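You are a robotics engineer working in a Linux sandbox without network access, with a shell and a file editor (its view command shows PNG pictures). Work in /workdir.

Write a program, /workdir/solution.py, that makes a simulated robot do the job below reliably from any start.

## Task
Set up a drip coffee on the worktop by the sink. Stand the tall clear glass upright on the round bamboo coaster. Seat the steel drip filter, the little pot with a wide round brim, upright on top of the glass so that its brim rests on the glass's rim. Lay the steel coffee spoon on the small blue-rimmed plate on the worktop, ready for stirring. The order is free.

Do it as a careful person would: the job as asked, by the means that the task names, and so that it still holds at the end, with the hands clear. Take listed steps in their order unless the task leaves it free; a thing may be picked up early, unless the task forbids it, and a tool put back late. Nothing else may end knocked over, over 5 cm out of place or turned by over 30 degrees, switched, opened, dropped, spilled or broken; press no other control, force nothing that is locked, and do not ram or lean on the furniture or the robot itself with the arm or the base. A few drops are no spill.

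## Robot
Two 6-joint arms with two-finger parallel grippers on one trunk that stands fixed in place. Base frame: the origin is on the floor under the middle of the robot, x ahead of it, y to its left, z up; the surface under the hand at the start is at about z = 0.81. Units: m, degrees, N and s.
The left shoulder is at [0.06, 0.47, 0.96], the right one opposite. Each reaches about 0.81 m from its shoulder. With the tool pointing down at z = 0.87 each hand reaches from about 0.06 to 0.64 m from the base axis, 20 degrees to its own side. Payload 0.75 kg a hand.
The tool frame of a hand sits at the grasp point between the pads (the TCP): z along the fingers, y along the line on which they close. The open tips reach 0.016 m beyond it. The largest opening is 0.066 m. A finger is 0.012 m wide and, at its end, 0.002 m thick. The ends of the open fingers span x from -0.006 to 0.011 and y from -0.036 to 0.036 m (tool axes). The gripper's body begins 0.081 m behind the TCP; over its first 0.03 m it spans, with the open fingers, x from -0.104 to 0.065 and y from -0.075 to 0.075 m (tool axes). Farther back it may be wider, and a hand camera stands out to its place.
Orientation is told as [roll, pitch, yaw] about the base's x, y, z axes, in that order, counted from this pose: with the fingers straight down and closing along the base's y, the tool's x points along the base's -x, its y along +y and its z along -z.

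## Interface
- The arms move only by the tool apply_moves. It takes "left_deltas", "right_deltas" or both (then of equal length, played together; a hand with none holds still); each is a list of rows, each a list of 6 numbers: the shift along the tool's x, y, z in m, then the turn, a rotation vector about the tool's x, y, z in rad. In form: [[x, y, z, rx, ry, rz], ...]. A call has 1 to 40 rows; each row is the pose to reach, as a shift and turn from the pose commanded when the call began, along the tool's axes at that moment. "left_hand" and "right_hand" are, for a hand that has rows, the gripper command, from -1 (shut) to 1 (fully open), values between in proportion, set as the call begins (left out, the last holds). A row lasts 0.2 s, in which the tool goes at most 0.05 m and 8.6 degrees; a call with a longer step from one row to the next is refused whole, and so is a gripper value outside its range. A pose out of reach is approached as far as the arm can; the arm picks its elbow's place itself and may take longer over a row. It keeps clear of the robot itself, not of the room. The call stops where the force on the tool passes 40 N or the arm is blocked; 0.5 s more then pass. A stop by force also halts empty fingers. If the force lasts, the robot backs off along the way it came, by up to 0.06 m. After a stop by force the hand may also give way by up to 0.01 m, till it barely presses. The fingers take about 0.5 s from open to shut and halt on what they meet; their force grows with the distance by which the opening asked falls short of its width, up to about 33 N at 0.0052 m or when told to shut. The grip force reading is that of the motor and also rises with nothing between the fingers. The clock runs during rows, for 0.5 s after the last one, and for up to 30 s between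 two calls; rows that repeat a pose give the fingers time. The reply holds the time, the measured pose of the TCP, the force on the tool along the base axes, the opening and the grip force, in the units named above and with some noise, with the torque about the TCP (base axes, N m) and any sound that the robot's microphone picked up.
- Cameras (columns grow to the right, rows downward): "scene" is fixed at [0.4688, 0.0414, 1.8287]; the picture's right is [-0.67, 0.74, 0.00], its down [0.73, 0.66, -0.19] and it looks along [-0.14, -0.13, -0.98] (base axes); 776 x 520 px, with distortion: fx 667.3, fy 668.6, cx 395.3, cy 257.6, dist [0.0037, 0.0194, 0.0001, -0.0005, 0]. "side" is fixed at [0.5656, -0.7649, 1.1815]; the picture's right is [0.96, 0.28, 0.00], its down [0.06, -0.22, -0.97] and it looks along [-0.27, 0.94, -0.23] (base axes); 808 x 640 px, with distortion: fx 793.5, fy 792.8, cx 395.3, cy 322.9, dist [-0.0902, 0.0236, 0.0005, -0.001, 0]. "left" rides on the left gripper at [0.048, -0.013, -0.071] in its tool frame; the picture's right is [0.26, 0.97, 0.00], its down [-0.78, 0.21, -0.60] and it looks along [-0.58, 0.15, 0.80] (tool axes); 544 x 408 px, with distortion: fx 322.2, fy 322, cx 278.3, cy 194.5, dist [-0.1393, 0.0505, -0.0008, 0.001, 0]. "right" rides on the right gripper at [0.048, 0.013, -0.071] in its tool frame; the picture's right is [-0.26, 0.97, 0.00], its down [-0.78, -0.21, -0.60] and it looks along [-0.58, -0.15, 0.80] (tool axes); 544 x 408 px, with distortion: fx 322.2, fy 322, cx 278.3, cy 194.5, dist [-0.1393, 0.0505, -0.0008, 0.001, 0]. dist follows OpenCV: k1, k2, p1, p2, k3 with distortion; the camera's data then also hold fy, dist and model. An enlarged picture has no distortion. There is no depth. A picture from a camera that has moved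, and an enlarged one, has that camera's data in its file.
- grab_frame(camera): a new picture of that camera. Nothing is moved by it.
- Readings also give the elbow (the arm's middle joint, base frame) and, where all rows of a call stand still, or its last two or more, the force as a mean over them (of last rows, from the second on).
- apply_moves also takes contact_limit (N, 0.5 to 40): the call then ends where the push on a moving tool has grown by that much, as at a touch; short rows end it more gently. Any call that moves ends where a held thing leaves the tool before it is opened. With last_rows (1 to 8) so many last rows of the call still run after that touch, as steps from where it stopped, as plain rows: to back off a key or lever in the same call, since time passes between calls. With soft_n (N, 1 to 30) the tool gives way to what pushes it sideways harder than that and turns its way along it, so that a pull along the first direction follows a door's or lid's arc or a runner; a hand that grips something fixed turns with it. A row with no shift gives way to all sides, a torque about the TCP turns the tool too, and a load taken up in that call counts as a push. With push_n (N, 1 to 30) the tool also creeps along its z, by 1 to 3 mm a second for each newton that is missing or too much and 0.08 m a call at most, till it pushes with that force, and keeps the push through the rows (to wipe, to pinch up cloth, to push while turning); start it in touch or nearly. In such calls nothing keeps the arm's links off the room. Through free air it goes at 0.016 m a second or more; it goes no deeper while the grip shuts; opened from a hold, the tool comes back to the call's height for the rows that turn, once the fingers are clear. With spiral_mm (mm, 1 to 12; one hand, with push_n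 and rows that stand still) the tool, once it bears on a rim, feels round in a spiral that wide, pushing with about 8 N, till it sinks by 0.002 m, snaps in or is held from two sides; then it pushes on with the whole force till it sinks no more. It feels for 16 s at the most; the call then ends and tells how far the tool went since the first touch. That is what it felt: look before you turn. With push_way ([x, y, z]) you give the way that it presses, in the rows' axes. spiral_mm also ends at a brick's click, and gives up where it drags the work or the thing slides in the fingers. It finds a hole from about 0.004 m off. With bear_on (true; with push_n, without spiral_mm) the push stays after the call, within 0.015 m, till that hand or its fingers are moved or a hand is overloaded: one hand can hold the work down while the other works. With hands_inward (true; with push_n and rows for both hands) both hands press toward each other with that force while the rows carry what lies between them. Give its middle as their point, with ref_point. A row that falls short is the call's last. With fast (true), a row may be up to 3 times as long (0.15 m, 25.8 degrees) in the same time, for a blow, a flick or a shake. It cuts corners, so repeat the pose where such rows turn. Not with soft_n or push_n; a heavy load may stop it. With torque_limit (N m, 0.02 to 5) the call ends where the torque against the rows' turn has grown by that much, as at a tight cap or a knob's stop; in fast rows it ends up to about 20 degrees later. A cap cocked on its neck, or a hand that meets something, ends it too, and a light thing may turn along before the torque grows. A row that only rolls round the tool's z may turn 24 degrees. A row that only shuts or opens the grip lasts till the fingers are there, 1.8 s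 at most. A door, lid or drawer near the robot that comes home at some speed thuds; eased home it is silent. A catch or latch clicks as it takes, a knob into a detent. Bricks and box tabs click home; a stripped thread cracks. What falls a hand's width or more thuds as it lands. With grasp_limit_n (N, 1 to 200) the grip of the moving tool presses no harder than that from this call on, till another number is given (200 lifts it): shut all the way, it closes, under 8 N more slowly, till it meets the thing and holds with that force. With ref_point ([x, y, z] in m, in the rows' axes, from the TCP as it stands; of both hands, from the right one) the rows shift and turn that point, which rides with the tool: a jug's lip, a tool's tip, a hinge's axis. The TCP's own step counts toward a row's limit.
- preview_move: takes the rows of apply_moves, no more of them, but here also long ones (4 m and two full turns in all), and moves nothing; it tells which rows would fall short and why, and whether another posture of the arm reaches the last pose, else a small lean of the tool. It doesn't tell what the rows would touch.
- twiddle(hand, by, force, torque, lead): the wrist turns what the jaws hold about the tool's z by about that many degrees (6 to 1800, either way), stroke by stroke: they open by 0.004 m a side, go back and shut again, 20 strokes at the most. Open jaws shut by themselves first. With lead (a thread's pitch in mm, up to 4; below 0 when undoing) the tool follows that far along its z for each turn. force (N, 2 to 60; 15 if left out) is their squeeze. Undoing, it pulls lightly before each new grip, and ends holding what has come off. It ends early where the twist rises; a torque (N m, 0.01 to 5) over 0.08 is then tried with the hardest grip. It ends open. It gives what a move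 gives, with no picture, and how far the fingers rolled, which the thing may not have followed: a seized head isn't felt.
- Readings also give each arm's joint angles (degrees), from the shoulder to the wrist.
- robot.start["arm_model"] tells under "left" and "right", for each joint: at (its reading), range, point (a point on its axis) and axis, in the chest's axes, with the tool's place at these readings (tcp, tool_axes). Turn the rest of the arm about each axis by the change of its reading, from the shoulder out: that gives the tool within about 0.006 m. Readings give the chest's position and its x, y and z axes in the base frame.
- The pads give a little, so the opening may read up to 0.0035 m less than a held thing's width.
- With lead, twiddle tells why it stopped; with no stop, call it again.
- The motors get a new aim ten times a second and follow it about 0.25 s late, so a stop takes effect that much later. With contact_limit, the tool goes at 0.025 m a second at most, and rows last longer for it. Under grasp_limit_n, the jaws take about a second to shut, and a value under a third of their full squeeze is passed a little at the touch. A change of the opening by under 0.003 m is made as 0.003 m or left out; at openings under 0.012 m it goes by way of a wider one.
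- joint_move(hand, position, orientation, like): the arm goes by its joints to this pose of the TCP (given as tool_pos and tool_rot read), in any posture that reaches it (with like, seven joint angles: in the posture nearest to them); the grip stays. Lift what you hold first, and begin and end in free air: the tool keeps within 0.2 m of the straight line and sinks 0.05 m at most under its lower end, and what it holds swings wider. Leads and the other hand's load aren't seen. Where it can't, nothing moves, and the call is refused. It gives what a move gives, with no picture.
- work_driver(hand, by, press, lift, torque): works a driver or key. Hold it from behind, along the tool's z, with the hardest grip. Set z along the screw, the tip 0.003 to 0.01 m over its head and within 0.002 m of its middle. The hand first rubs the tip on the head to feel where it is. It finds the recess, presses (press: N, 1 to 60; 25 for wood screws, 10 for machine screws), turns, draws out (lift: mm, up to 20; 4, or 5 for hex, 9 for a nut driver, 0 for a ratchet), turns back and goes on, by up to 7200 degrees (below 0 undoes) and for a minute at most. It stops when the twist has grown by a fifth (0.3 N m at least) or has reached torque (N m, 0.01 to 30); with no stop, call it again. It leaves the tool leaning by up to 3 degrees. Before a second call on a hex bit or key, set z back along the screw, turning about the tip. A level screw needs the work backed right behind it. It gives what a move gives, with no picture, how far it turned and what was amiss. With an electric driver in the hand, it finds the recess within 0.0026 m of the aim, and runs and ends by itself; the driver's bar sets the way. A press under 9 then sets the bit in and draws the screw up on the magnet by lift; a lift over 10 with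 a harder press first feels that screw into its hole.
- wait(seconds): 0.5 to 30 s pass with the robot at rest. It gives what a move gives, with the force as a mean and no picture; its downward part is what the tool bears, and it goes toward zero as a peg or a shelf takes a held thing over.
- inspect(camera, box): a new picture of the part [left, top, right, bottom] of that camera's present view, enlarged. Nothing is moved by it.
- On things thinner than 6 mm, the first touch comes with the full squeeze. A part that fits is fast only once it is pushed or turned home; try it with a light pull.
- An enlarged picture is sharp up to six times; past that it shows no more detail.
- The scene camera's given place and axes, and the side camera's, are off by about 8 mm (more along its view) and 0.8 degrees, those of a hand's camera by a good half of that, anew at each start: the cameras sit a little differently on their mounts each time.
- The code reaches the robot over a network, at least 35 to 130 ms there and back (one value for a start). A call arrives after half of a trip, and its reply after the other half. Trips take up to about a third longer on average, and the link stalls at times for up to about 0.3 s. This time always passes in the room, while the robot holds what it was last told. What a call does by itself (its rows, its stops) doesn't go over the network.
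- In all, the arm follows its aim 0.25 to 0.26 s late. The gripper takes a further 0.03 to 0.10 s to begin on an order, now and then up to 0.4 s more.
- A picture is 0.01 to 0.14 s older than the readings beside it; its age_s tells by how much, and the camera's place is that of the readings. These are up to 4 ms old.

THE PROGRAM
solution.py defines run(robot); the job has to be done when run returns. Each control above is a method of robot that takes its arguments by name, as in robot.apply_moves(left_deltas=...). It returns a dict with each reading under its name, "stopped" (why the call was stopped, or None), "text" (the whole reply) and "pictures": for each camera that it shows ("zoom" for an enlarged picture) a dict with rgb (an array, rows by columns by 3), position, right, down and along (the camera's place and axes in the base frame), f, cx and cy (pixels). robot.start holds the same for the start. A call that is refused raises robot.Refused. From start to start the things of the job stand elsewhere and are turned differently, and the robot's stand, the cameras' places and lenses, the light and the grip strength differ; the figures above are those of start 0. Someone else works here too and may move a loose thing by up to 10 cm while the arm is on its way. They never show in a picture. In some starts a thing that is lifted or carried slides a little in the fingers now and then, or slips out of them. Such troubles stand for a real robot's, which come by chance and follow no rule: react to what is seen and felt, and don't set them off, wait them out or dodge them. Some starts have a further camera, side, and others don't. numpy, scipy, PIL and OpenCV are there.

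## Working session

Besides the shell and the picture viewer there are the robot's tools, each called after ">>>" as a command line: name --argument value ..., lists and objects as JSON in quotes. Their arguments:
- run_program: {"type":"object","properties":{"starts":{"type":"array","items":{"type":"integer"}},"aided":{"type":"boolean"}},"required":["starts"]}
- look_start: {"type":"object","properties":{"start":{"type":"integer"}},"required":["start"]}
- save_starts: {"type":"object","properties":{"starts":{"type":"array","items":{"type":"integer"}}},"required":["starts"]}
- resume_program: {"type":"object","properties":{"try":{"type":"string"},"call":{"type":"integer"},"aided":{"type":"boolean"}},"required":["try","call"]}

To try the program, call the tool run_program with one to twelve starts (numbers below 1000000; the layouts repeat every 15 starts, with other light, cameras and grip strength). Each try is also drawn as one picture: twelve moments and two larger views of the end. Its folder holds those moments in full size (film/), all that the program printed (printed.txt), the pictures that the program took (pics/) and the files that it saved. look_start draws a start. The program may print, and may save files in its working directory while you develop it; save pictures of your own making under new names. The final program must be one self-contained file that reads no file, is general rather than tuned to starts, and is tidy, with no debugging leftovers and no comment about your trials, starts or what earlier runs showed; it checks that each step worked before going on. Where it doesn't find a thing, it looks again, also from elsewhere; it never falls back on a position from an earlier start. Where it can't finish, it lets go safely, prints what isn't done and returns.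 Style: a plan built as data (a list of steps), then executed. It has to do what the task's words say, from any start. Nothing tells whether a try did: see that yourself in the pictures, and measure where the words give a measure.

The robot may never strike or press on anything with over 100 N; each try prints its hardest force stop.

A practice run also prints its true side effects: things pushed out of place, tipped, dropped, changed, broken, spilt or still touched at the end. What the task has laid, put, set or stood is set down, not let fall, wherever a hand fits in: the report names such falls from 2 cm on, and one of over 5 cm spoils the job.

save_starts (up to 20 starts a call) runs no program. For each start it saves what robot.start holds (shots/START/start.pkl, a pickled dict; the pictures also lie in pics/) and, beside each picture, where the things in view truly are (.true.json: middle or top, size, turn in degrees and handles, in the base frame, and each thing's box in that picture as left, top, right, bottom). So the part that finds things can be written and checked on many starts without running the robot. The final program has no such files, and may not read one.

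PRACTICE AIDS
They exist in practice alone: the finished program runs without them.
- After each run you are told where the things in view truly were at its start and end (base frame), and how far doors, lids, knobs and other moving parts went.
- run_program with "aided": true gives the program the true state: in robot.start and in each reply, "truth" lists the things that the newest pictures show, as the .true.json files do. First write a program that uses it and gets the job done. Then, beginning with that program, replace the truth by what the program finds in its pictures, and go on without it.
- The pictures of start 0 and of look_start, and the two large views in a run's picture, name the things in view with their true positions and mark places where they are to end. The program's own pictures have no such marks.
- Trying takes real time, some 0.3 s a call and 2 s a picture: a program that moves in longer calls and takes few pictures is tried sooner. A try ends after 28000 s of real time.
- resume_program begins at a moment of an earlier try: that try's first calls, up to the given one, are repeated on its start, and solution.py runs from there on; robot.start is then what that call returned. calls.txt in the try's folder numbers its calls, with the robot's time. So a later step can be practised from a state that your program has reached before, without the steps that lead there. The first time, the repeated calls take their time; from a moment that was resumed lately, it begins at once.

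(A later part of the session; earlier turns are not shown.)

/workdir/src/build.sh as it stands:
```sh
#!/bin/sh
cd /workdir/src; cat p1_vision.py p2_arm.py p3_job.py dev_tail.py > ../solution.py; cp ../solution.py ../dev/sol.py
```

View /workdir/runs/021_start20202/film.png

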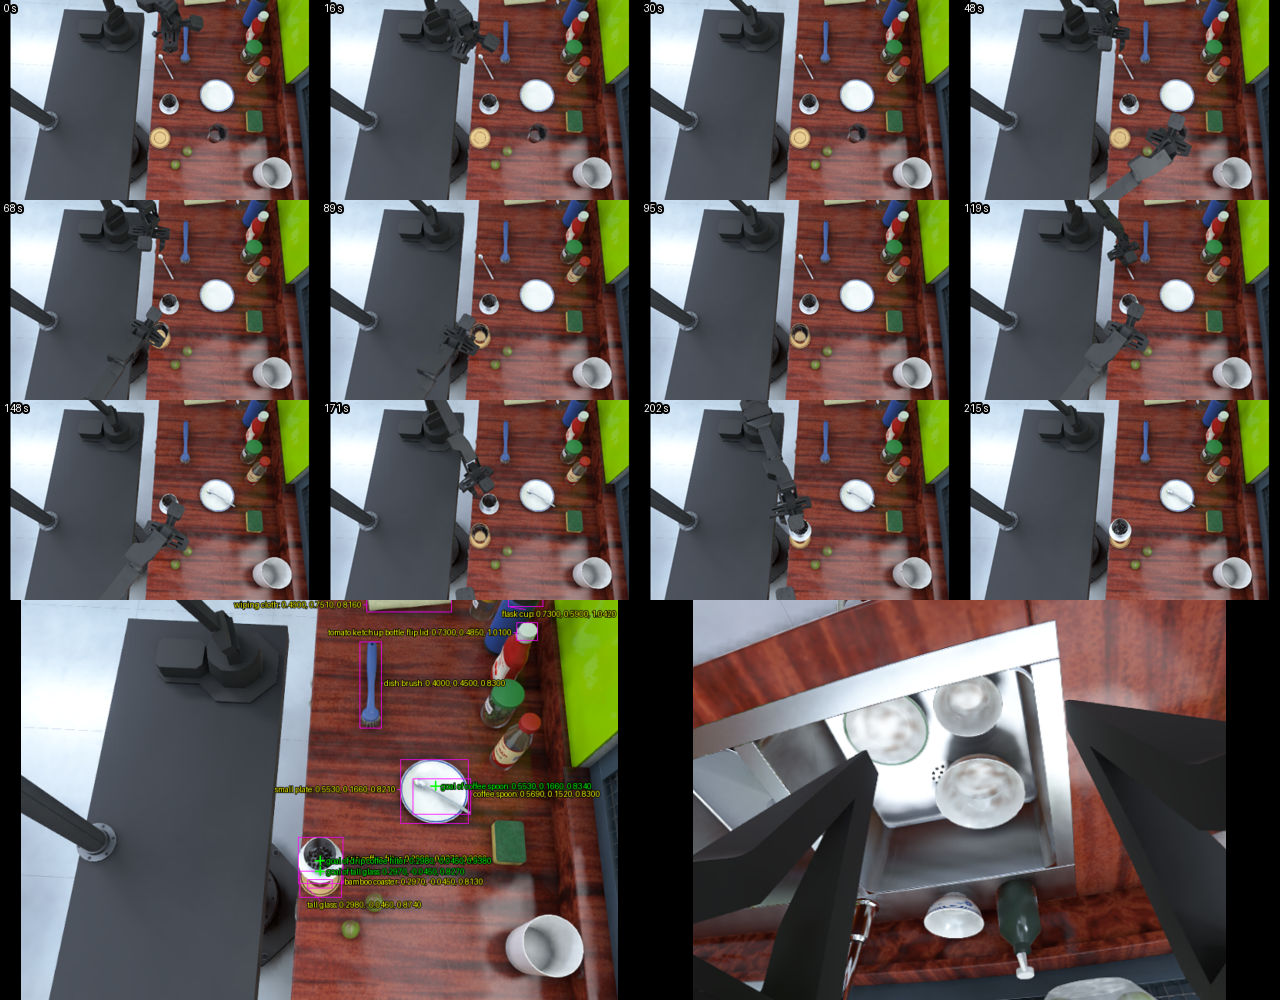

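View /workdir/v/ends021.png

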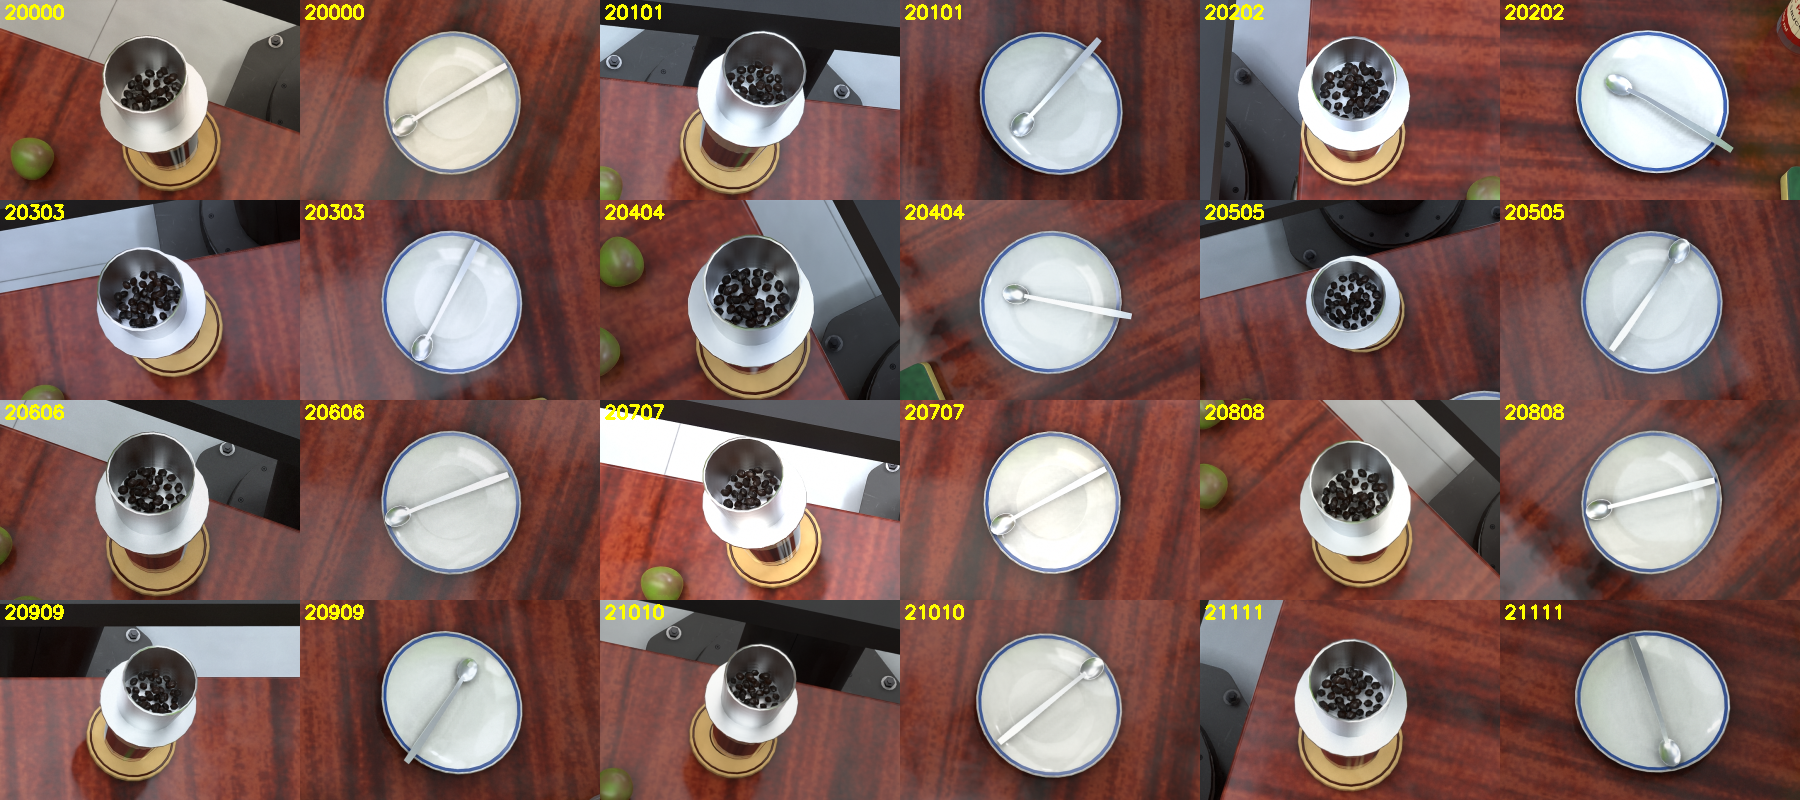

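```bash
cd /workdir && cat dev/mont.py; ls runs/021_start20202/pics | grep png | tail -22; ls dev; cat src/dev_tail.py; grep -n "note(" src/p*.py
```

```text
import sys, cv2, numpy as np
def mont(files, out, cols, w=None, labels=None):
    ims=[cv2.imread(f) if isinstance(f,str) else f for f in files]
    if w: ims=[cv2.resize(i,(w,int(i.shape[0]*w/i.shape[1])),interpolation=cv2.INTER_AREA if w<i.shape[1] else cv2.INTER_CUBIC) for i in ims]
    H=max(i.shape[0] for i in ims); W=max(i.shape[1] for i in ims)
    rows=(len(ims)+cols-1)//cols
    M=np.zeros((rows*H,cols*W,3),np.uint8)
    for k,i in enumerate(ims):
        r,c=divmod(k,cols); M[r*H:r*H+i.shape[0],c*W:c*W+i.shape[1]]=i
        if labels: cv2.putText(M,str(labels[k]),(c*W+4,r*H+18),0,0.6,(0,255,255),2)
    cv2.imwrite(out,M)
if __name__=='__main__':
    mont(sys.argv[4:],sys.argv[1],int(sys.argv[2]),int(sys.argv[3]) or None,[f.split('/')[-1][:-4] for f in sys.argv[4:]])
100_left.png
107_scene.png
108_zoom.png
109_zoom.png
110_zoom.png
113_right.png
114_zoom.png
116_left.png
119_left.png
121_left.png
125_left.png
126_zoom.png
129_left.png
131_left.png
132_zoom.png
135_zoom.png
136_left.png
138_zoom.png
139_left.png
148_scene.png
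149_zoom.png
150_zoom.png
ana1.py
b_find2.py
b_fuse.py
b_held.py
b_held2.py
b_held3.py
b_hid.py
b_inhand.py
b_loc.py
b_loc2.py
b_loc3.py
b_loc4.py
b_loc5.py
b_loc6.py
b_mount.py
b_mount2.py
b_neg.py
b_neg2.py
b_q.py
b_q2.py
b_rest.py
b_seq.py
b_watch.py
b_z.py
bench.py
calls.py
cov.py
cov2.py
data.py
draw.py
ends.py
errs.py
final.py
find.pkl
fing.pkl
fing0.py
fric.py
fric2.py
kin0.py
lib0.py
loc0.py
mont.py
r6076.py
replay.py
rp
rp1.txt
rp2.txt
s_seq.py
sol.py
summ.py
t_find.py
t_plan.py


# ---- development only
import pickle as _pk, os as _os, time as _time, traceback as _tb
_S = {"log": [], "truth": {}, "n": 0, "clock": 0}
_N = {'tall glass': 'glass', 'bamboo coaster': 'coaster', 'drip coffee filter': 'filter', 'coffee spoon': 'spoon', 'small plate': 'plate'}


class _Spy:
    def __init__(self, robot):
        self._r, self.start, self.Refused = robot, robot.start, robot.Refused
        self._keep("start", {}, robot.start)

    def _keep(self, name, k, r):
        _S["log"].append((name, k, {a: b for a, b in r.items() if a != "pictures"}))
        _S["clock"] = r.get("clock", _S["clock"])
        for t in r.get("truth", []):
            if t["name"] in _N and t["centre"][1] > -0.45:
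                n = _N[t["name"]]
                old = _S["truth"].get(n)
                if old and n != _S.get("held") and np.linalg.norm(np.subtract(old[0]["centre"], t["centre"])) > 0.004:
                    print("   >> MOVED", n, "call", len(_S["log"]) - 1, name, old[0]["centre"], "->", t["centre"], "tilt", t["tilt"], "last seen at call", old[1] - 1)
                _S["truth"][n] = (t, len(_S["log"]))
        if r.get("stopped") or "sound" in r.get("text", "") or "heard" in r.get("text", ""):
            print("   !! call", len(_S["log"]) - 1, name, [l[:150] for l in r["text"].split("\n") if not l.startswith(("left", "right", "chest", "truth", "clock"))], _S.get("held"), _S["truth"].get(_S.get("held"), [{}])[0].get("centre"))

    def __getattr__(self, name):
        def call(**k):
            r = getattr(self._r, name)(**k)
            self._keep(name, k, r)
            return r
        return call


def note(what, name, pose, value, view=None, arm=None):
    t, at = _S["truth"].get(name, (None, 0))
    up = pose[:3, 2]
    np.set_printoptions(suppress=True, linewidth=200)
    if what == "at grasp":
        _S["held"] = name
    if what in ("still", "found"):
        _S["held"] = None
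    mid = pose[:3, 3] + up * SHAPES[name].height / 2
    s = f"[{len(_S['log']) - 1:3d} {_S['clock']:5.1f}s] {what:11s} {name:7s} {np.round(mid * 1000, 1)} lean {np.round(up[:2] / DEG, 1)} v={np.round(value, 4)}"
    if t is not None and len(_S["log"]) - at < 1:
        s += f" | -true {np.round((mid - t['centre']) * 1000, 1)} tilt {t['tilt']}"
    if arm is not None:
        s += f" | sh {np.round(arm.shift * 1000, 1)} tw {np.round(turn_of(arm.twist) / DEG, 1)}"
    if view is not None:
        job = _S.get("job")
        _S.setdefault("cases", []).append(dict(what=what, name=name, pose=pose, value=value, call=len(_S["log"]) - 1, view_pose=view.pose,
            clear=np.packbits(view.clear > 0.5), truth=t if len(_S["log"]) - at < 1 else None, things=dict(job.things),
            tool=arm.tool() if arm else None, opening=arm.opening if arm else None, side=arm.side if arm else None,
            held=job.held() if job.load else None, load_tool=job.load.arm.tool() if job.load else None))
        _S["n"] += 1
        im = np.clip(view.rgb[..., ::-1] * (0.6 + 0.4 * view.clear[..., None]), 0, 255).astype(np.uint8).copy()
        for u in view.project(apply(pose, SHAPES[name].outline(view.eye(pose))[:, :3])):
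            if np.abs(u).max() < 3000:
                cv2.circle(im, tuple(np.round(u * 8).astype(int)), 8, (0, 255, 255), -1, cv2.LINE_AA, 3)
        _os.makedirs("dbg", exist_ok=True)
        cv2.imwrite(f"dbg/{len(_S['log']) - 1:03d}_{what.replace(' ', '')}_{name}.jpg", im)
    print(s)
    u = {"glass": "coaster", "filter": "glass", "spoon": "plate"}.get(name)
    if what in ("down", "still") and t is not None and u in _S["truth"] and (what, name) != _S.get("last") and (what == "down" or _S.get("last") == ("down", name)):
        print("PLACED", what, name[:2], np.round(np.subtract(t["centre"], _S["truth"][u][0]["centre"]) * 1000).astype(int), "t%d" % t["tilt"])
        _S["last"] = (what, name)


_run = run
_init = Job.__init__


def _job_init(self, robot):
    _S["job"] = self
    _init(self, robot)


Job.__init__ = _job_init


def run(robot):
    try:
        _run(_Spy(robot))
    except Exception:
        _tb.print_exc()
        print(_tb.format_exc())
    print("." * 2500)
    _pk.dump(_S.get("cases", []), open("cases.pkl", "wb"))


_locate = Grain.locate


def _spy_locate(self, view, leeway):
    t = _time.process_time()
    r = _locate(self, view, leeway)
    if r is None:
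        print("   ?? no lock at call", len(_S["log"]) - 1, "leeway", round(leeway[3] / DEG, 1), "took", round(_time.process_time() - t, 1))
    return r


Grain.locate = _spy_locate
src/p3_job.py:223:            note("bearings", "plate", frame(), 0, arm=arm)
src/p3_job.py:239:            note("search " + camera, name, pose, confidence)
src/p3_job.py:242:                note("found", name, pose, score)
src/p3_job.py:256:        note("still", name, pose, confidence, view=view)
src/p3_job.py:295:                note("hidden", name, expected, 0)
src/p3_job.py:299:        note("confirm", name, pose, score, view=view, arm=self.watcher)
src/p3_job.py:314:        note("watch held", name, pose, score, view=view)
src/p3_job.py:324:        note("overhead", name, pose, 0, arm=arm)
src/p3_job.py:329:            note("pick sees", name, pose, score, view=view, arm=arm)
src/p3_job.py:340:        note("at grasp", name, arm.tool() @ np.linalg.inv(grasp.hold), arm.miss(pose @ grasp.hold))
src/p3_job.py:344:        note("shut", name, arm.tool() @ np.linalg.inv(grasp.hold), arm.opening)
src/p3_job.py:394:        note("held", name, pose, np.r_[score, arm.opening, (np.linalg.inv(self.held()) @ pose)[2, 3], turn_of(np.linalg.inv(self.held()) @ pose) / DEG], view=view, arm=arm)
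src/p3_job.py:409:        note("route", name, route[15], np.round(route[::3, 2, 3] - TOP, 3))
src/p3_job.py:438:            note("down", self.load.name, self.held(), depth)
src/p3_job.py:466:        note("grasp " + arm.side, name, grasp.pick, np.round([yaw_of(grasp.pick) / DEG, yaw_of(grasp.place) / DEG, 180 - lean_of(grasp.hold) / DEG, grasp.hold[1, 3], arm.slack(grasp.pick @ grasp.hold), arm.slack(grasp.place @ grasp.hold)], 3))
```

```bash
cd /workdir && P=runs/021_start20202/pics; python3 dev/mont.py v/o20202.png 3 600 $P/114_zoom.png $P/126_zoom.png $P/129_left.png $P/131_left.png $P/132_zoom.png $P/135_zoom.png $P/136_left.png $P/138_zoom.png $P/139_left.png; cat dev/replay.py | head -60
```

```text
import sys,pickle,os
sys.path.insert(0,'/workdir/dev')
import sol
class R:
    replay=True
    class Refused(Exception): pass
    def __init__(s,log): s.log=log; s.start=log[0][2]; s.i=0
    def __getattr__(s,name):
        def call(**k):
            s.i+=1
            n,kk,r=s.log[s.i]
            assert n==name,(s.i,n,name)
            return r
        return call
run=sys.argv[1]
log=pickle.load(open(f'/workdir/runs/{run}/log.pkl','rb'))
os.makedirs(f'/workdir/dev/rp/{run}',exist_ok=True); os.chdir(f'/workdir/dev/rp/{run}')
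sol.run(R(log))
```

View /workdir/v/o20202.png

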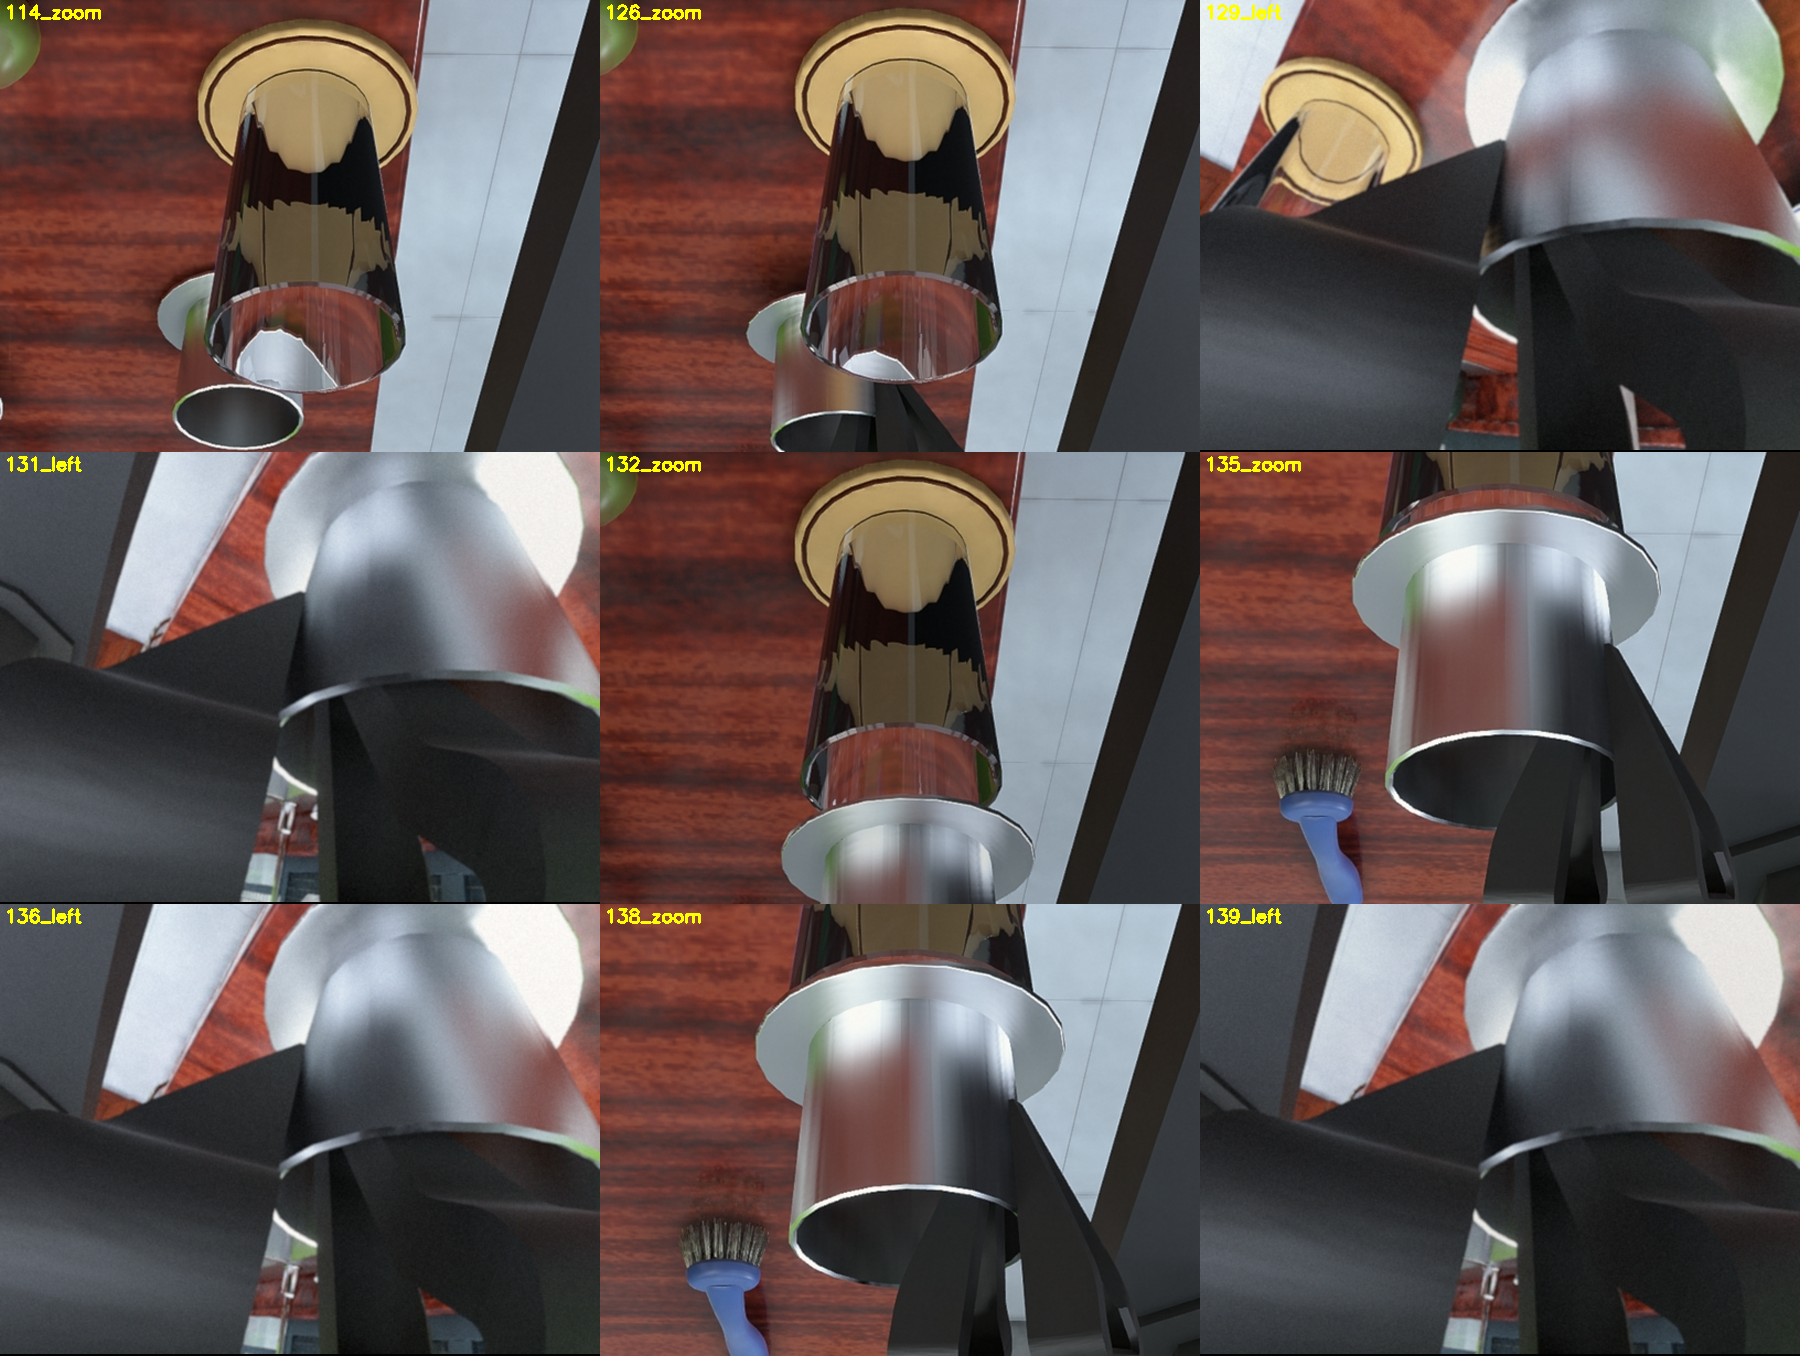

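```bash
cd /workdir && cp solution.py dev/final_021.py && for f in p1_vision p2_arm p3_job; do cp src/$f.py src/${f}_021.py.txt; done; sh src/build.sh; cat dev/summ.py
```

```text
import sys,glob,re,pickle,numpy as np,os
np.set_printoptions(suppress=True,linewidth=220,precision=1)
ALL={}
for d in sorted(glob.glob(f'/workdir/runs/{sys.argv[1]}_start*'),key=lambda d:int(d.split('start')[1])):
    L=open(d+'/printed.txt').read().split('\n'); print('==',os.path.basename(d), 'calls',open(d+'/calls.txt').read().split('\n')[-2][:12], '|', ' '.join(l.split(':')[1] for l in L if ' on the ' in l and 'done' in l))
    for i,l in enumerate(L):
        if re.search('Setback|MOVED|!!|no lock|not to be|Error|Traceback',l):
            if 'Setback' in l and 'arm stopped' not in l: print('    ',re.sub(' +',' ',L[i-1].split('| sh')[0]))
            print('    ',l[:230])
    if not os.path.exists(d+'/cases.pkl'): continue
    C=pickle.load(open(d+'/cases.pkl','rb')); sc={}
    for c in C: sc.setdefault((c['what'],c['name']),[]).append(float(np.ravel(c['value'])[0]))
    if '-s' in sys.argv: print('     min scores',' '.join(f"{w.split()[0][:4]}-{n[:2]} {min(v):.2f}" for (w,n),v in sc.items()))
    sl=[f"{c['name'][:2]}@{c['call']}:{c['value'][2]*1000:.0f}" for c in C if c['what']=='held' and abs(c['value'][2])>0.004]
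    if sl: print('     slides',sl)
    T=[l for l in L if l.startswith('PLACED still')]
    if T: print('     '+' | '.join(l[13:] for l in T))
    for k,v in sc.items(): ALL.setdefault(k,[]).append((round(min(v),2),int(d.split('start')[1])))
print(' | '.join(f"{w[:4]}-{n[:2]} "+' '.join(f'{a}({b})' for a,b in sorted(v)[:2]) for (w,n),v in ALL.items()))
```

>>> run_program --starts '[20202]' --aided true

```text
start 20202: the program ran to its end; ended at 272 s after 151 calls; force stops 0; side effects: none; picture: runs/022_start20202/film.png
truly, at the start (base frame, m): tall glass middle [0.537, -0.031, 0.868], turned -116.0 degrees; bamboo coaster middle [0.297, -0.045, 0.813], turned 94.0 degrees; drip coffee filter middle [0.331, 0.111, 0.843], turned -100.0 degrees; coffee spoon middle [0.307, 0.31, 0.815], turned 120.0 degrees; small plate middle [0.553, 0.166, 0.821], turned 102.0 degrees; dish brush middle [0.4, 0.45, 0.83], turned -90.0 degrees; bag of lemons middle [0.744, -0.648, 1.236], turned -90.0 degrees; soap pump middle [0.756, -0.56, 0.965], slid to -0.0 (shut 0.0, open 0.014); opened fish sauce bottle cap middle [0.72, 0.26, 1.004], turned -90.0 degrees; sink tap spout middle [0.692, -0.912, 1.154], turned to 0.0 degrees (shut 0.0, open 60.0); rice bowl middle [0.44, -0.572, 0.656], turned -90.0 degrees; bag of chayote middle [0.745, -0.47, 1.234], turned -90.0 degrees; small plate middle [0.46, -0.73, 0.639], turned -90.0 degrees
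truly, at the end (base frame, m): tall glass middle [0.297, -0.048, 0.874], turned -108.0 degrees; bamboo coaster middle [0.297, -0.045, 0.813], turned 94.0 degrees; drip coffee filter middle [0.298, -0.042, 0.96], turned -134.0 degrees; coffee spoon middle [0.568, 0.156, 0.83], turned 147.0 degrees; small plate middle [0.553, 0.166, 0.821], turned 102.0 degrees; dish brush middle [0.4, 0.45, 0.83], turned -90.0 degrees; wiping cloth middle [0.49, 0.751, 0.816], its own corners [[0.371, 0.786, 0.813], [0.372, 0.782, 0.82], [0.589, 0.818, 0.819], [0.588, 0.822, 0.813]], 53% lying open; flask cup middle [0.73, 0.59, 1.042], turned -90.0 degrees; tomato ketchup bottle flip lid middle [0.73, 0.485, 1.01], turned to -0.0 degrees (shut 0.0, open 150.0)
truly, parts that move: soap pump slides from 0 (shut) to 14 (open) mm: -0 at the start, -0 to -0 on the way, -0 at the end; sink tap spout turns from 0 (shut) to 60 (open) degrees: 0 at the start, 0 to 0 on the way, 0 at the end; top window-side drawer slides from 0 (shut) to 360 (open) mm: -0 at the start, -0 to -0 on the way, -0 at the end; tomato ketchup bottle flip lid turns from 0 (shut) to 150 (open) degrees: -0 at the start, -0 to -0 on the way, -0 at the end; basin cupboard right door turns from 0 (shut) to 100 (open) degrees: 0 at the start, 0 to 0 on the way, 0 at the end
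................................................................................................................................................................................................................................................................................................................................................................................................................................................................................................................................................................................................................................................................................................................................................................................................................................................................................................................................................................................................................................................................................................................................................................................................................................................................................................................................................................................................................................................................................................................................................................................................................................................................................................................................................................................................................................................................................................................................................................................................................................................................................................................................................................................................................................................................................................................................................................................................................................................................................................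...................................................................................................
```

```bash
cd /workdir && grep -v '^\.\.\.' runs/022_start20202/printed.txt | cut -c1-260 | tail -52
```

```text
[ 80 151.4s] confirm     plate   [550.8 158.1 821.5] lean [0. 0.] v=0.8427 | -true [-2.2 -7.9  0.5] tilt 0 | sh [-1.8 -7.2  0.6] tw [ 1.7  1.3 -0.4]
[ 82 156.6s] overhead    spoon   [308.2 300.9 815. ] lean [-0. -0.] v=0 | -true [ 1.2 -9.1 -0. ] tilt 0 | sh [ -0.7 -10.1   1.2] tw [-0.6 -3.4  4.6]
[ 84 159.9s] pick sees   spoon   [307.6 301.3 815. ] lean [-0. -0.] v=0.7682 | -true [ 0.6 -8.7 -0. ] tilt 0 | sh [-0.  -9.5  1.5] tw [-0.2 -3.2  4.1]
[ 86 162.4s] pick sees   spoon   [307.5 301.5 815. ] lean [-0. -0.] v=0.7559 | -true [ 0.5 -8.5  0. ] tilt 0 | sh [-0.3 -9.1  1.5] tw [ 0.  -3.2  4. ]
[ 88 165.8s] at grasp    spoon   [308.4 300.8 816.1] lean [-0.1  0.1] v=0.0015 | -true [ 1.4 -9.2  1.1] tilt 0
[ 89 167.6s] shut        spoon   [309.3 300.2 816.8] lean [-0.4  0.2] v=0.0047 | -true [ 0.3 -9.8  1.8] tilt 0
[ 91 169.1s] held        spoon   [307.4 302.1 831.5] lean [ 2.4 -4. ] v=[ 0.6769  0.0047 -0.0017 -0.     -4.9723  0.9024] | -true [-0.6 -6.9 -1.5] tilt 0 | sh [-0.5 -9.1  1.6] tw [ 0.  -3.3  4. ]
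[ 92 169.1s] confirm     plate   [551.  158.3 821.5] lean [0. 0.] v=0.8444 | -true [-2.  -7.7  0.5] tilt 0 | sh [-1.8 -7.2  0.6] tw [ 1.7  1.3 -0.4]
[ 92 169.1s] route       spoon   [369.  260.2 833. ] lean [0. 0.] v=[0.018 0.018 0.018 0.018 0.018 0.018 0.018 0.041 0.041 0.041 0.041] | -true [ 61.  -48.8   0. ] tilt 0
[ 94 172.9s] held        spoon   [334.2 280.8 834.1] lean [0.3 0.5] v=[ 0.6278  0.0047 -0.0002 -0.      0.1128 -0.0496] | -true [ 0.2 -7.2 -1.9] tilt 5 | sh [-0.9 -8.8  2.5] tw [-0.3 -3.   3.8]
[ 96 176.5s] held        spoon   [415.2 227.7 855.3] lean [-0.1  1.6] v=[ 0.4836  0.0047 -0.0008 -0.      0.0222 -0.4791] | -true [-0.8 -6.3 -2.7] tilt 6 | sh [ -1.7 -12.8   4.4] tw [-1.6 -3.2  3.5]
[ 98 181.0s] held        spoon   [549.9 156.7 856.8] lean [-0.2  0.7] v=[ 0.6492  0.0047 -0.0012 -0.     -0.0873  0.402 ] | -true [-0.1 -6.3 -3.2] tilt 5 | sh [ -3.8 -14.9   5.4] tw [-2.2 -3.3  3.3]
[ 99 181.0s] confirm     plate   [550.9 158.5 821.5] lean [0. 0.] v=0.8203 | -true [-2.1 -7.5  0.5] tilt 0 | sh [-1.8 -7.2  0.6] tw [ 1.7  1.3 -0.4]
[101 182.9s] watch held  spoon   [551.2 158.  848.6] lean [-1.1  1.2] v=0.3594 | -true [ 0.2 -5.  -3.4] tilt 5
[102 182.9s] held        spoon   [551.3 156.4 848.1] lean [-0.9  0.5] v=[ 0.5843  0.0047 -0.0002 -0.      1.0725 -0.6223] | -true [ 0.3 -6.6 -3.9] tilt 5 | sh [ -3.7 -15.1   5.2] tw [-2.2 -3.4  3.3]
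[105 185.7s] watch held  spoon   [551.5 159.2 841.3] lean [-0.7  1. ] v=0.3895 | -true [ 0.5 -3.8 -4.7] tilt 4
[106 185.7s] held        spoon   [552.1 155.9 842.5] lean [-2.4  1.5] v=[ 0.512   0.0047  0.0006 -0.      2.8996 -0.5346] | -true [ 1.1 -7.1 -3.5] tilt 4 | sh [ -3.6 -15.4   4.8] tw [-2.2 -3.4  3.2]
[107 188.4s] down        spoon   [552.4 156.1 834.5] lean [0.1 0. ] v=0.001 | -true [ 0.4 -6.9 -2.5] tilt 1
PLACED down sp [-1 -3 16] t1
[113 203.4s] still       spoon   [565.9 147.6 835. ] lean [0. 0.] v=0.5369 | -true [-2.1 -8.4  5. ] tilt 6
PLACED still sp [ 15 -10   9] t6
[114 203.4s] still       glass   [296.3 -51.7 873.5] lean [0. 0.] v=0.4968 | -true [-0.7 -3.7 -0.5] tilt 0
[114 203.4s] search scene filter  [329.8 107.3 843. ] lean [0. 0.] v=0.6708 | -true [-1.2 -3.7  0. ] tilt 0
[115 203.4s] found       filter  [331.  104.4 843. ] lean [0. 0.] v=0.7076 | -true [-0.  -6.6  0. ] tilt 0
[115 203.4s] grasp left  filter  [331.  104.4 843. ] lean [0. 0.] v=[-50.    -70.     25.168  -0.03    0.216   0.075] | -true [-0.  -6.6  0. ] tilt 0
[118 212.7s] confirm     glass   [295.2 -49.6 873.5] lean [0. 0.] v=0.469 | -true [-1.8 -1.6 -0.5] tilt 0 | sh [-1.8 -3.7  3.7] tw [ 3.2  0.3 -0.1]
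[120 219.3s] overhead    filter  [331.  104.4 843. ] lean [0. 0.] v=0 | -true [-0.  -6.6  0. ] tilt 0 | sh [ -5.3 -15.9   5.6] tw [-3.3 -2.2  3.7]
[122 222.1s] pick sees   filter  [330.1 104.4 843. ] lean [0. 0.] v=0.7282 | -true [-0.9 -6.6  0. ] tilt 0 | sh [ -6.5 -18.6   5.8] tw [-3.3 -2.3  3.3]
[124 224.6s] pick sees   filter  [330.2 104.4 843. ] lean [0. 0.] v=0.7081 | -true [-0.8 -6.6  0. ] tilt 0 | sh [ -6.7 -18.5   6. ] tw [-3.3 -2.2  3.2]
[125 228.2s] at grasp    filter  [330.6 103.8 843. ] lean [0.1 0.2] v=0.0007 | -true [-0.4 -7.2 -0. ] tilt 0
[126 230.4s] shut        filter  [331.3 101.8 844.3] lean [0.1 0.4] v=0.006 | -true [ 1.3 -4.2  0.3] tilt 3
[128 231.7s] held        filter  [329.  104.2 857.5] lean [-0.8  2.9] v=[ 0.4339  0.0046 -0.0014 -0.9854 -4.3454 -0.    ] | -true [ 0.  -6.8 -2.5] tilt 4 | sh [ -6.9 -18.8   5.9] tw [-3.  -1.6  3.8]
[129 231.7s] confirm     glass   [294.5 -50.2 873.5] lean [0. 0.] v=0.4852 | -true [-2.5 -2.2 -0.5] tilt 0 | sh [-1.8 -3.7  3.7] tw [ 3.2  0.3 -0.1]
[129 231.7s] route       filter  [312.3 116.5 861. ] lean [0. 0.] v=[0.018 0.018 0.018 0.018 0.018 0.018 0.029 0.081 0.148 0.148 0.148] | -true [-17.7   6.5   1. ] tilt 4
[131 235.5s] held        filter  [320.5 132.4 860.8] lean [-1.   0.1] v=[ 0.4569  0.0047  0.0003  0.1582 -0.2177 -0.    ] | -true [ 0.5 -6.6 -1.2] tilt 2 | sh [ -5.9 -17.9   5.3] tw [-3.  -2.4  3.4]
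   ?? no lock at call 133 leeway 0.8 took 0.3
[133 238.9s] held        filter  [306.3  81.7 903.1] lean [ 1.6 -1.2] v=[ 0.4489  0.0047 -0.0022 -1.0162  1.7573 -0.    ] | -true [ 1.3 -7.3 -2.9] tilt 1 | sh [ -5.9 -17.9   5.3] tw [-3.  -2.4  3.4]
[135 243.8s] held        filter  [292.2 -49.3 992.3] lean [-0.8  2. ] v=[ 0.4368  0.0047  0.0023  0.9703 -1.9609  0.    ] | -true [-0.8 -6.3 -0.7] tilt 3 | sh [ -8.7 -17.6   6.7] tw [-3.4 -1.6  3.9]
[136 243.8s] confirm     glass   [295.3 -50.2 873.5] lean [0. 0.] v=0.4379 | -true [-1.7 -2.2 -0.5] tilt 0 | sh [-1.8 -3.7  3.7] tw [ 3.2  0.3 -0.1]
[138 246.9s] watch held  filter  [293.7 -51.3 974.8] lean [-0.   0.7] v=0.526 | -true [-1.3 -7.3  1.8] tilt 0
[139 246.9s] held        filter  [295.  -49.9 971.9] lean [0.5 0.2] v=[ 0.4141  0.0047 -0.0001 -0.0193  0.0495  0.    ] | -true [ 0.  -5.9 -1.1] tilt 0 | sh [ -8.3 -17.5   6.2] tw [-3.3 -1.7  4. ]
[141 249.6s] watch held  filter  [294.4 -52.6 968.7] lean [-0.2  0.9] v=0.5298 | -true [-1.6 -7.6  1.7] tilt 1
[142 249.6s] held        filter  [295.5 -51.  965.5] lean [0.3 0.6] v=[ 0.4269  0.0046  0.0001 -0.0028 -0.1423 -0.    ] | -true [-0.5 -6.  -0.5] tilt 1 | sh [ -8.3 -17.8   6.2] tw [-3.4 -1.7  3.9]
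[143 252.9s] down        filter  [296.4 -52.1 960.4] lean [-0.1  0.5] v=0.001 | -true [ 0.4 -6.1 -0.6] tilt 1
PLACED down fi [-1  2 88] t1
[144 254.0s] down        filter  [296.6 -52.4 960.4] lean [-0.3  0.8] v=0.004 | -true [ 0.6 -5.4 -0.6] tilt 1
[150 270.6s] still       filter  [297.4 -47.2 960. ] lean [0.  0.5] v=0.5823 | -true [-0.6 -5.2 -0. ] tilt 0
PLACED still fi [ 1  6 86] t0
[151 270.6s] still       spoon   [566.  147.6 835. ] lean [0. 0.] v=0.535 | -true [-2.  -8.4  5. ] tilt 6
glass on the coaster: done
spoon on the plate: done
filter on the glass: done
```

```bash
cd /workdir && for d in runs/0{14,15,19,20,22}_start*; do [ -f $d/printed.txt ] || continue; echo "$(basename $d) $(grep 'grasp \(left\|right\) *filter' $d/printed.txt | tail -1 | sed 's/.*grasp //; s/filter.*v=//; s/|.*//' | tr -s ' ') $(grep 'PLACED .* fi' $d/printed.txt | tr '\n' ' ')"; done
```

```text
014_start45 right [60. 60. 15.29 0.029 0.076 0.149]  PLACED down fi [-1 -3 87] t0 PLACED still fi [-1 -3 86] t0 
014_start46 right [70. 40. 30.136 0.03 0.076 0.182]  PLACED down fi [ 1 -2 86] t0 PLACED still fi [ 1 -1 86] t0 
014_start47 left [-40. -80. 20.215 -0.029 0.273 0.078]  PLACED down fi [ 2  5 88] t0 PLACED still fi [ 3  3 86] t0 
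014_start48 right [70. 50. 35.112 0.03 0.067 0.222]  PLACED down fi [ 2 -2 86] t0 PLACED still fi [ 2 -2 86] t0 
014_start49 right [50. 60. 25.168 0.03 0.069 0.186]  PLACED down fi [ 0 -2 86] t0 PLACED still fi [ 0 -2 86] t0 
014_start50 right [70. 50. 30.136 0.03 0.059 0.183]  PLACED down fi [-1 -3 87] t1 PLACED still fi [ 0 -3 86] t0 
014_start51 left [-60. -70. 25.168 -0.03 0.231 0.073]  PLACED down fi [-2  1 86] t0 PLACED still fi [-2  1 86] t0 
014_start52 right [80. 50. 5.829 0.029 0.076 0.196]  PLACED down fi [ 1 -1 86] t0 PLACED still fi [ 2 -1 86] t0 
014_start53 right [60. 50. 10.436 0.029 0.071 0.175]  PLACED down fi [ 1 -1 87] t1 PLACED still fi [ 1 -1 86] t0 
014_start54 left [-50. -70. 25.168 -0.03 0.218 0.077]  PLACED down fi [ 0  1 86] t0 PLACED still fi [ 1  1 86] t0 
014_start55 right [50. 50. 20.215 0.029 0.077 0.164]  PLACED down fi [ 0  0 86] t0 PLACED still fi [ 0  0 86] t0 
014_start56 right [70. 50. 20.215 0.029 0.071 0.199]  PLACED down fi [ 2  0 87] t0 PLACED still fi [ 2  0 86] t0 
015_start57 left [-40. -70. 25.168 -0.03 0.211 0.077]  PLACED down fi [ 2  6 87] t0 PLACED still fi [ 2  6 86] t0 
015_start58 left [-20. -60. 10.436 -0.029 0.256 0.096]  PLACED down fi [ 1  3 86] t0 PLACED still fi [ 0  2 86] t0 
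015_start59 left [-40. -50. 20.215 -0.029 0.245 0.111]  PLACED down fi [ 0  0 87] t1 PLACED still fi [ 0  2 86] t0 
015_start60 right [60. 60. 15.29 0.029 0.074 0.146]  PLACED down fi [-3 -3 88] t3 PLACED still fi [-2 -3 86] t0 
015_start61 right [60. 50. 30.136 0.03 0.077 0.19 ]  PLACED down fi [ 3  2 87] t0 PLACED still fi [ 3  2 86] t0 
015_start62 left [-40. -80. 20.215 -0.029 0.271 0.074]  PLACED down fi [-3  4 87] t0 PLACED still fi [-3  4 86] t0 
015_start63 right [70. 30. 35.112 0.03 0.068 0.206]  PLACED down fi [-1 -2 87] t1 PLACED still fi [ 0 -2 86] t0 
015_start64 right [50. 50. 25.168 0.03 0.066 0.179]  PLACED down fi [ 1 -1 86] t0 PLACED still fi [ 2 -1 86] t0 
015_start65 right [70. 50. 30.136 0.03 0.061 0.184]  PLACED down fi [ 0 -2 87] t0 PLACED still fi [ 0 -2 86] t0 
015_start66 left [-50. -70. 25.168 -0.03 0.225 0.068]  PLACED down fi [ 3  1 86] t0 PLACED still fi [ 3  1 86] t0 
015_start67 right [80. 50. 5.829 0.029 0.078 0.197]  PLACED down fi [ 3 -1 86] t0 PLACED still fi [ 3 -1 86] t0 
015_start68 right [60. 50. 15.29 0.029 0.086 0.189]  PLACED down fi [ 2  0 86] t0 PLACED still fi [ 2  0 86] t0 
019_start4835 right [70. 50. 30.136 0.03 0.063 0.18 ]  PLACED down fi [ 0 -3 87] t1 PLACED still fi [ 0 -3 86] t0 
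019_start57 left [-50. -70. 25.168 -0.03 0.217 0.073]  PLACED down fi [-1  6 86] t0 PLACED still fi [ 0  7 86] t0 
019_start58 left [-20. -80. 5.829 -0.029 0.242 0.08 ]  PLACED down fi [-2  2 87] t0 PLACED still fi [-2  2 86] t0 
019_start6076 right [70. 50. 30.136 0.03 0.076 0.183]  PLACED down fi [ 0 -2 87] t0 PLACED still fi [ 2 -2 86] t0 
019_start7317 left [-50. -70. 25.168 -0.03 0.218 0.075]  PLACED down fi [ 0  3 87] t0 PLACED still fi [-1  4 86] t0 
020_start102 left [-40. -70. 25.168 -0.03 0.216 0.08 ]  PLACED down fi [ 1  0 87] t1 PLACED still fi [ 2  1 86] t0 
020_start2353 left [-40. -50. 15.29 -0.029 0.279 0.109]  PLACED down fi [-3  2 86] t1 PLACED still fi [-2  2 86] t0 
020_start58 left [-60. -60. 10.436 -0.029 0.273 0.098]  PLACED down fi [ 0  1 87] t0 PLACED still fi [ 0  1 86] t0 
020_start70 right [50. 50. 20.215 0.029 0.074 0.165]  PLACED down fi [ 2 -3 87] t0 PLACED still fi [ 3 -3 86] t0 
020_start71 right [70. 50. 20.215 0.029 0.072 0.2 ]  PLACED down fi [ 2 -1 86] t0 PLACED still fi [ 3 -1 86] t0 
020_start72 left [-50. -70. 25.168 -0.03 0.214 0.071]  PLACED down fi [ 1  0 86] t0 PLACED still fi [ 1  1 86] t0 
020_start73 left [-40. -50. 15.29 -0.029 0.277 0.106]  PLACED down fi [ 0  0 88] t1 PLACED still fi [ 0  0 86] t0 
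020_start7317 left [-50. -70. 25.168 -0.03 0.216 0.073]  PLACED down fi [ 0  3 86] t0 PLACED still fi [ 0  3 86] t0 
020_start74 left [-30. -50. 20.215 -0.029 0.233 0.106]  PLACED down fi [-3 -1 87] t1 PLACED still fi [-3  0 86] t0 
020_start75 right [50. 60. 15.29 0.029 0.07 0.149]  PLACED down fi [-1 -3 86] t1 PLACED still fi [-1 -3 86] t0 
020_start76 right [70. 50. 30.136 0.03 0.076 0.187]  PLACED down fi [ 0  0 86] t0 PLACED still fi [ 0  0 86] t0 
020_start77 left [-40. -80. 20.215 -0.029 0.271 0.073]  PLACED down fi [-1  3 87] t1 PLACED still fi [-1  3 86] t0 
022_start20202 left [-50. -70. 25.168 -0.03 0.216 0.075]  PLACED down fi [-1  2 88] t1 PLACED still fi [ 1  6 86] t0 
```

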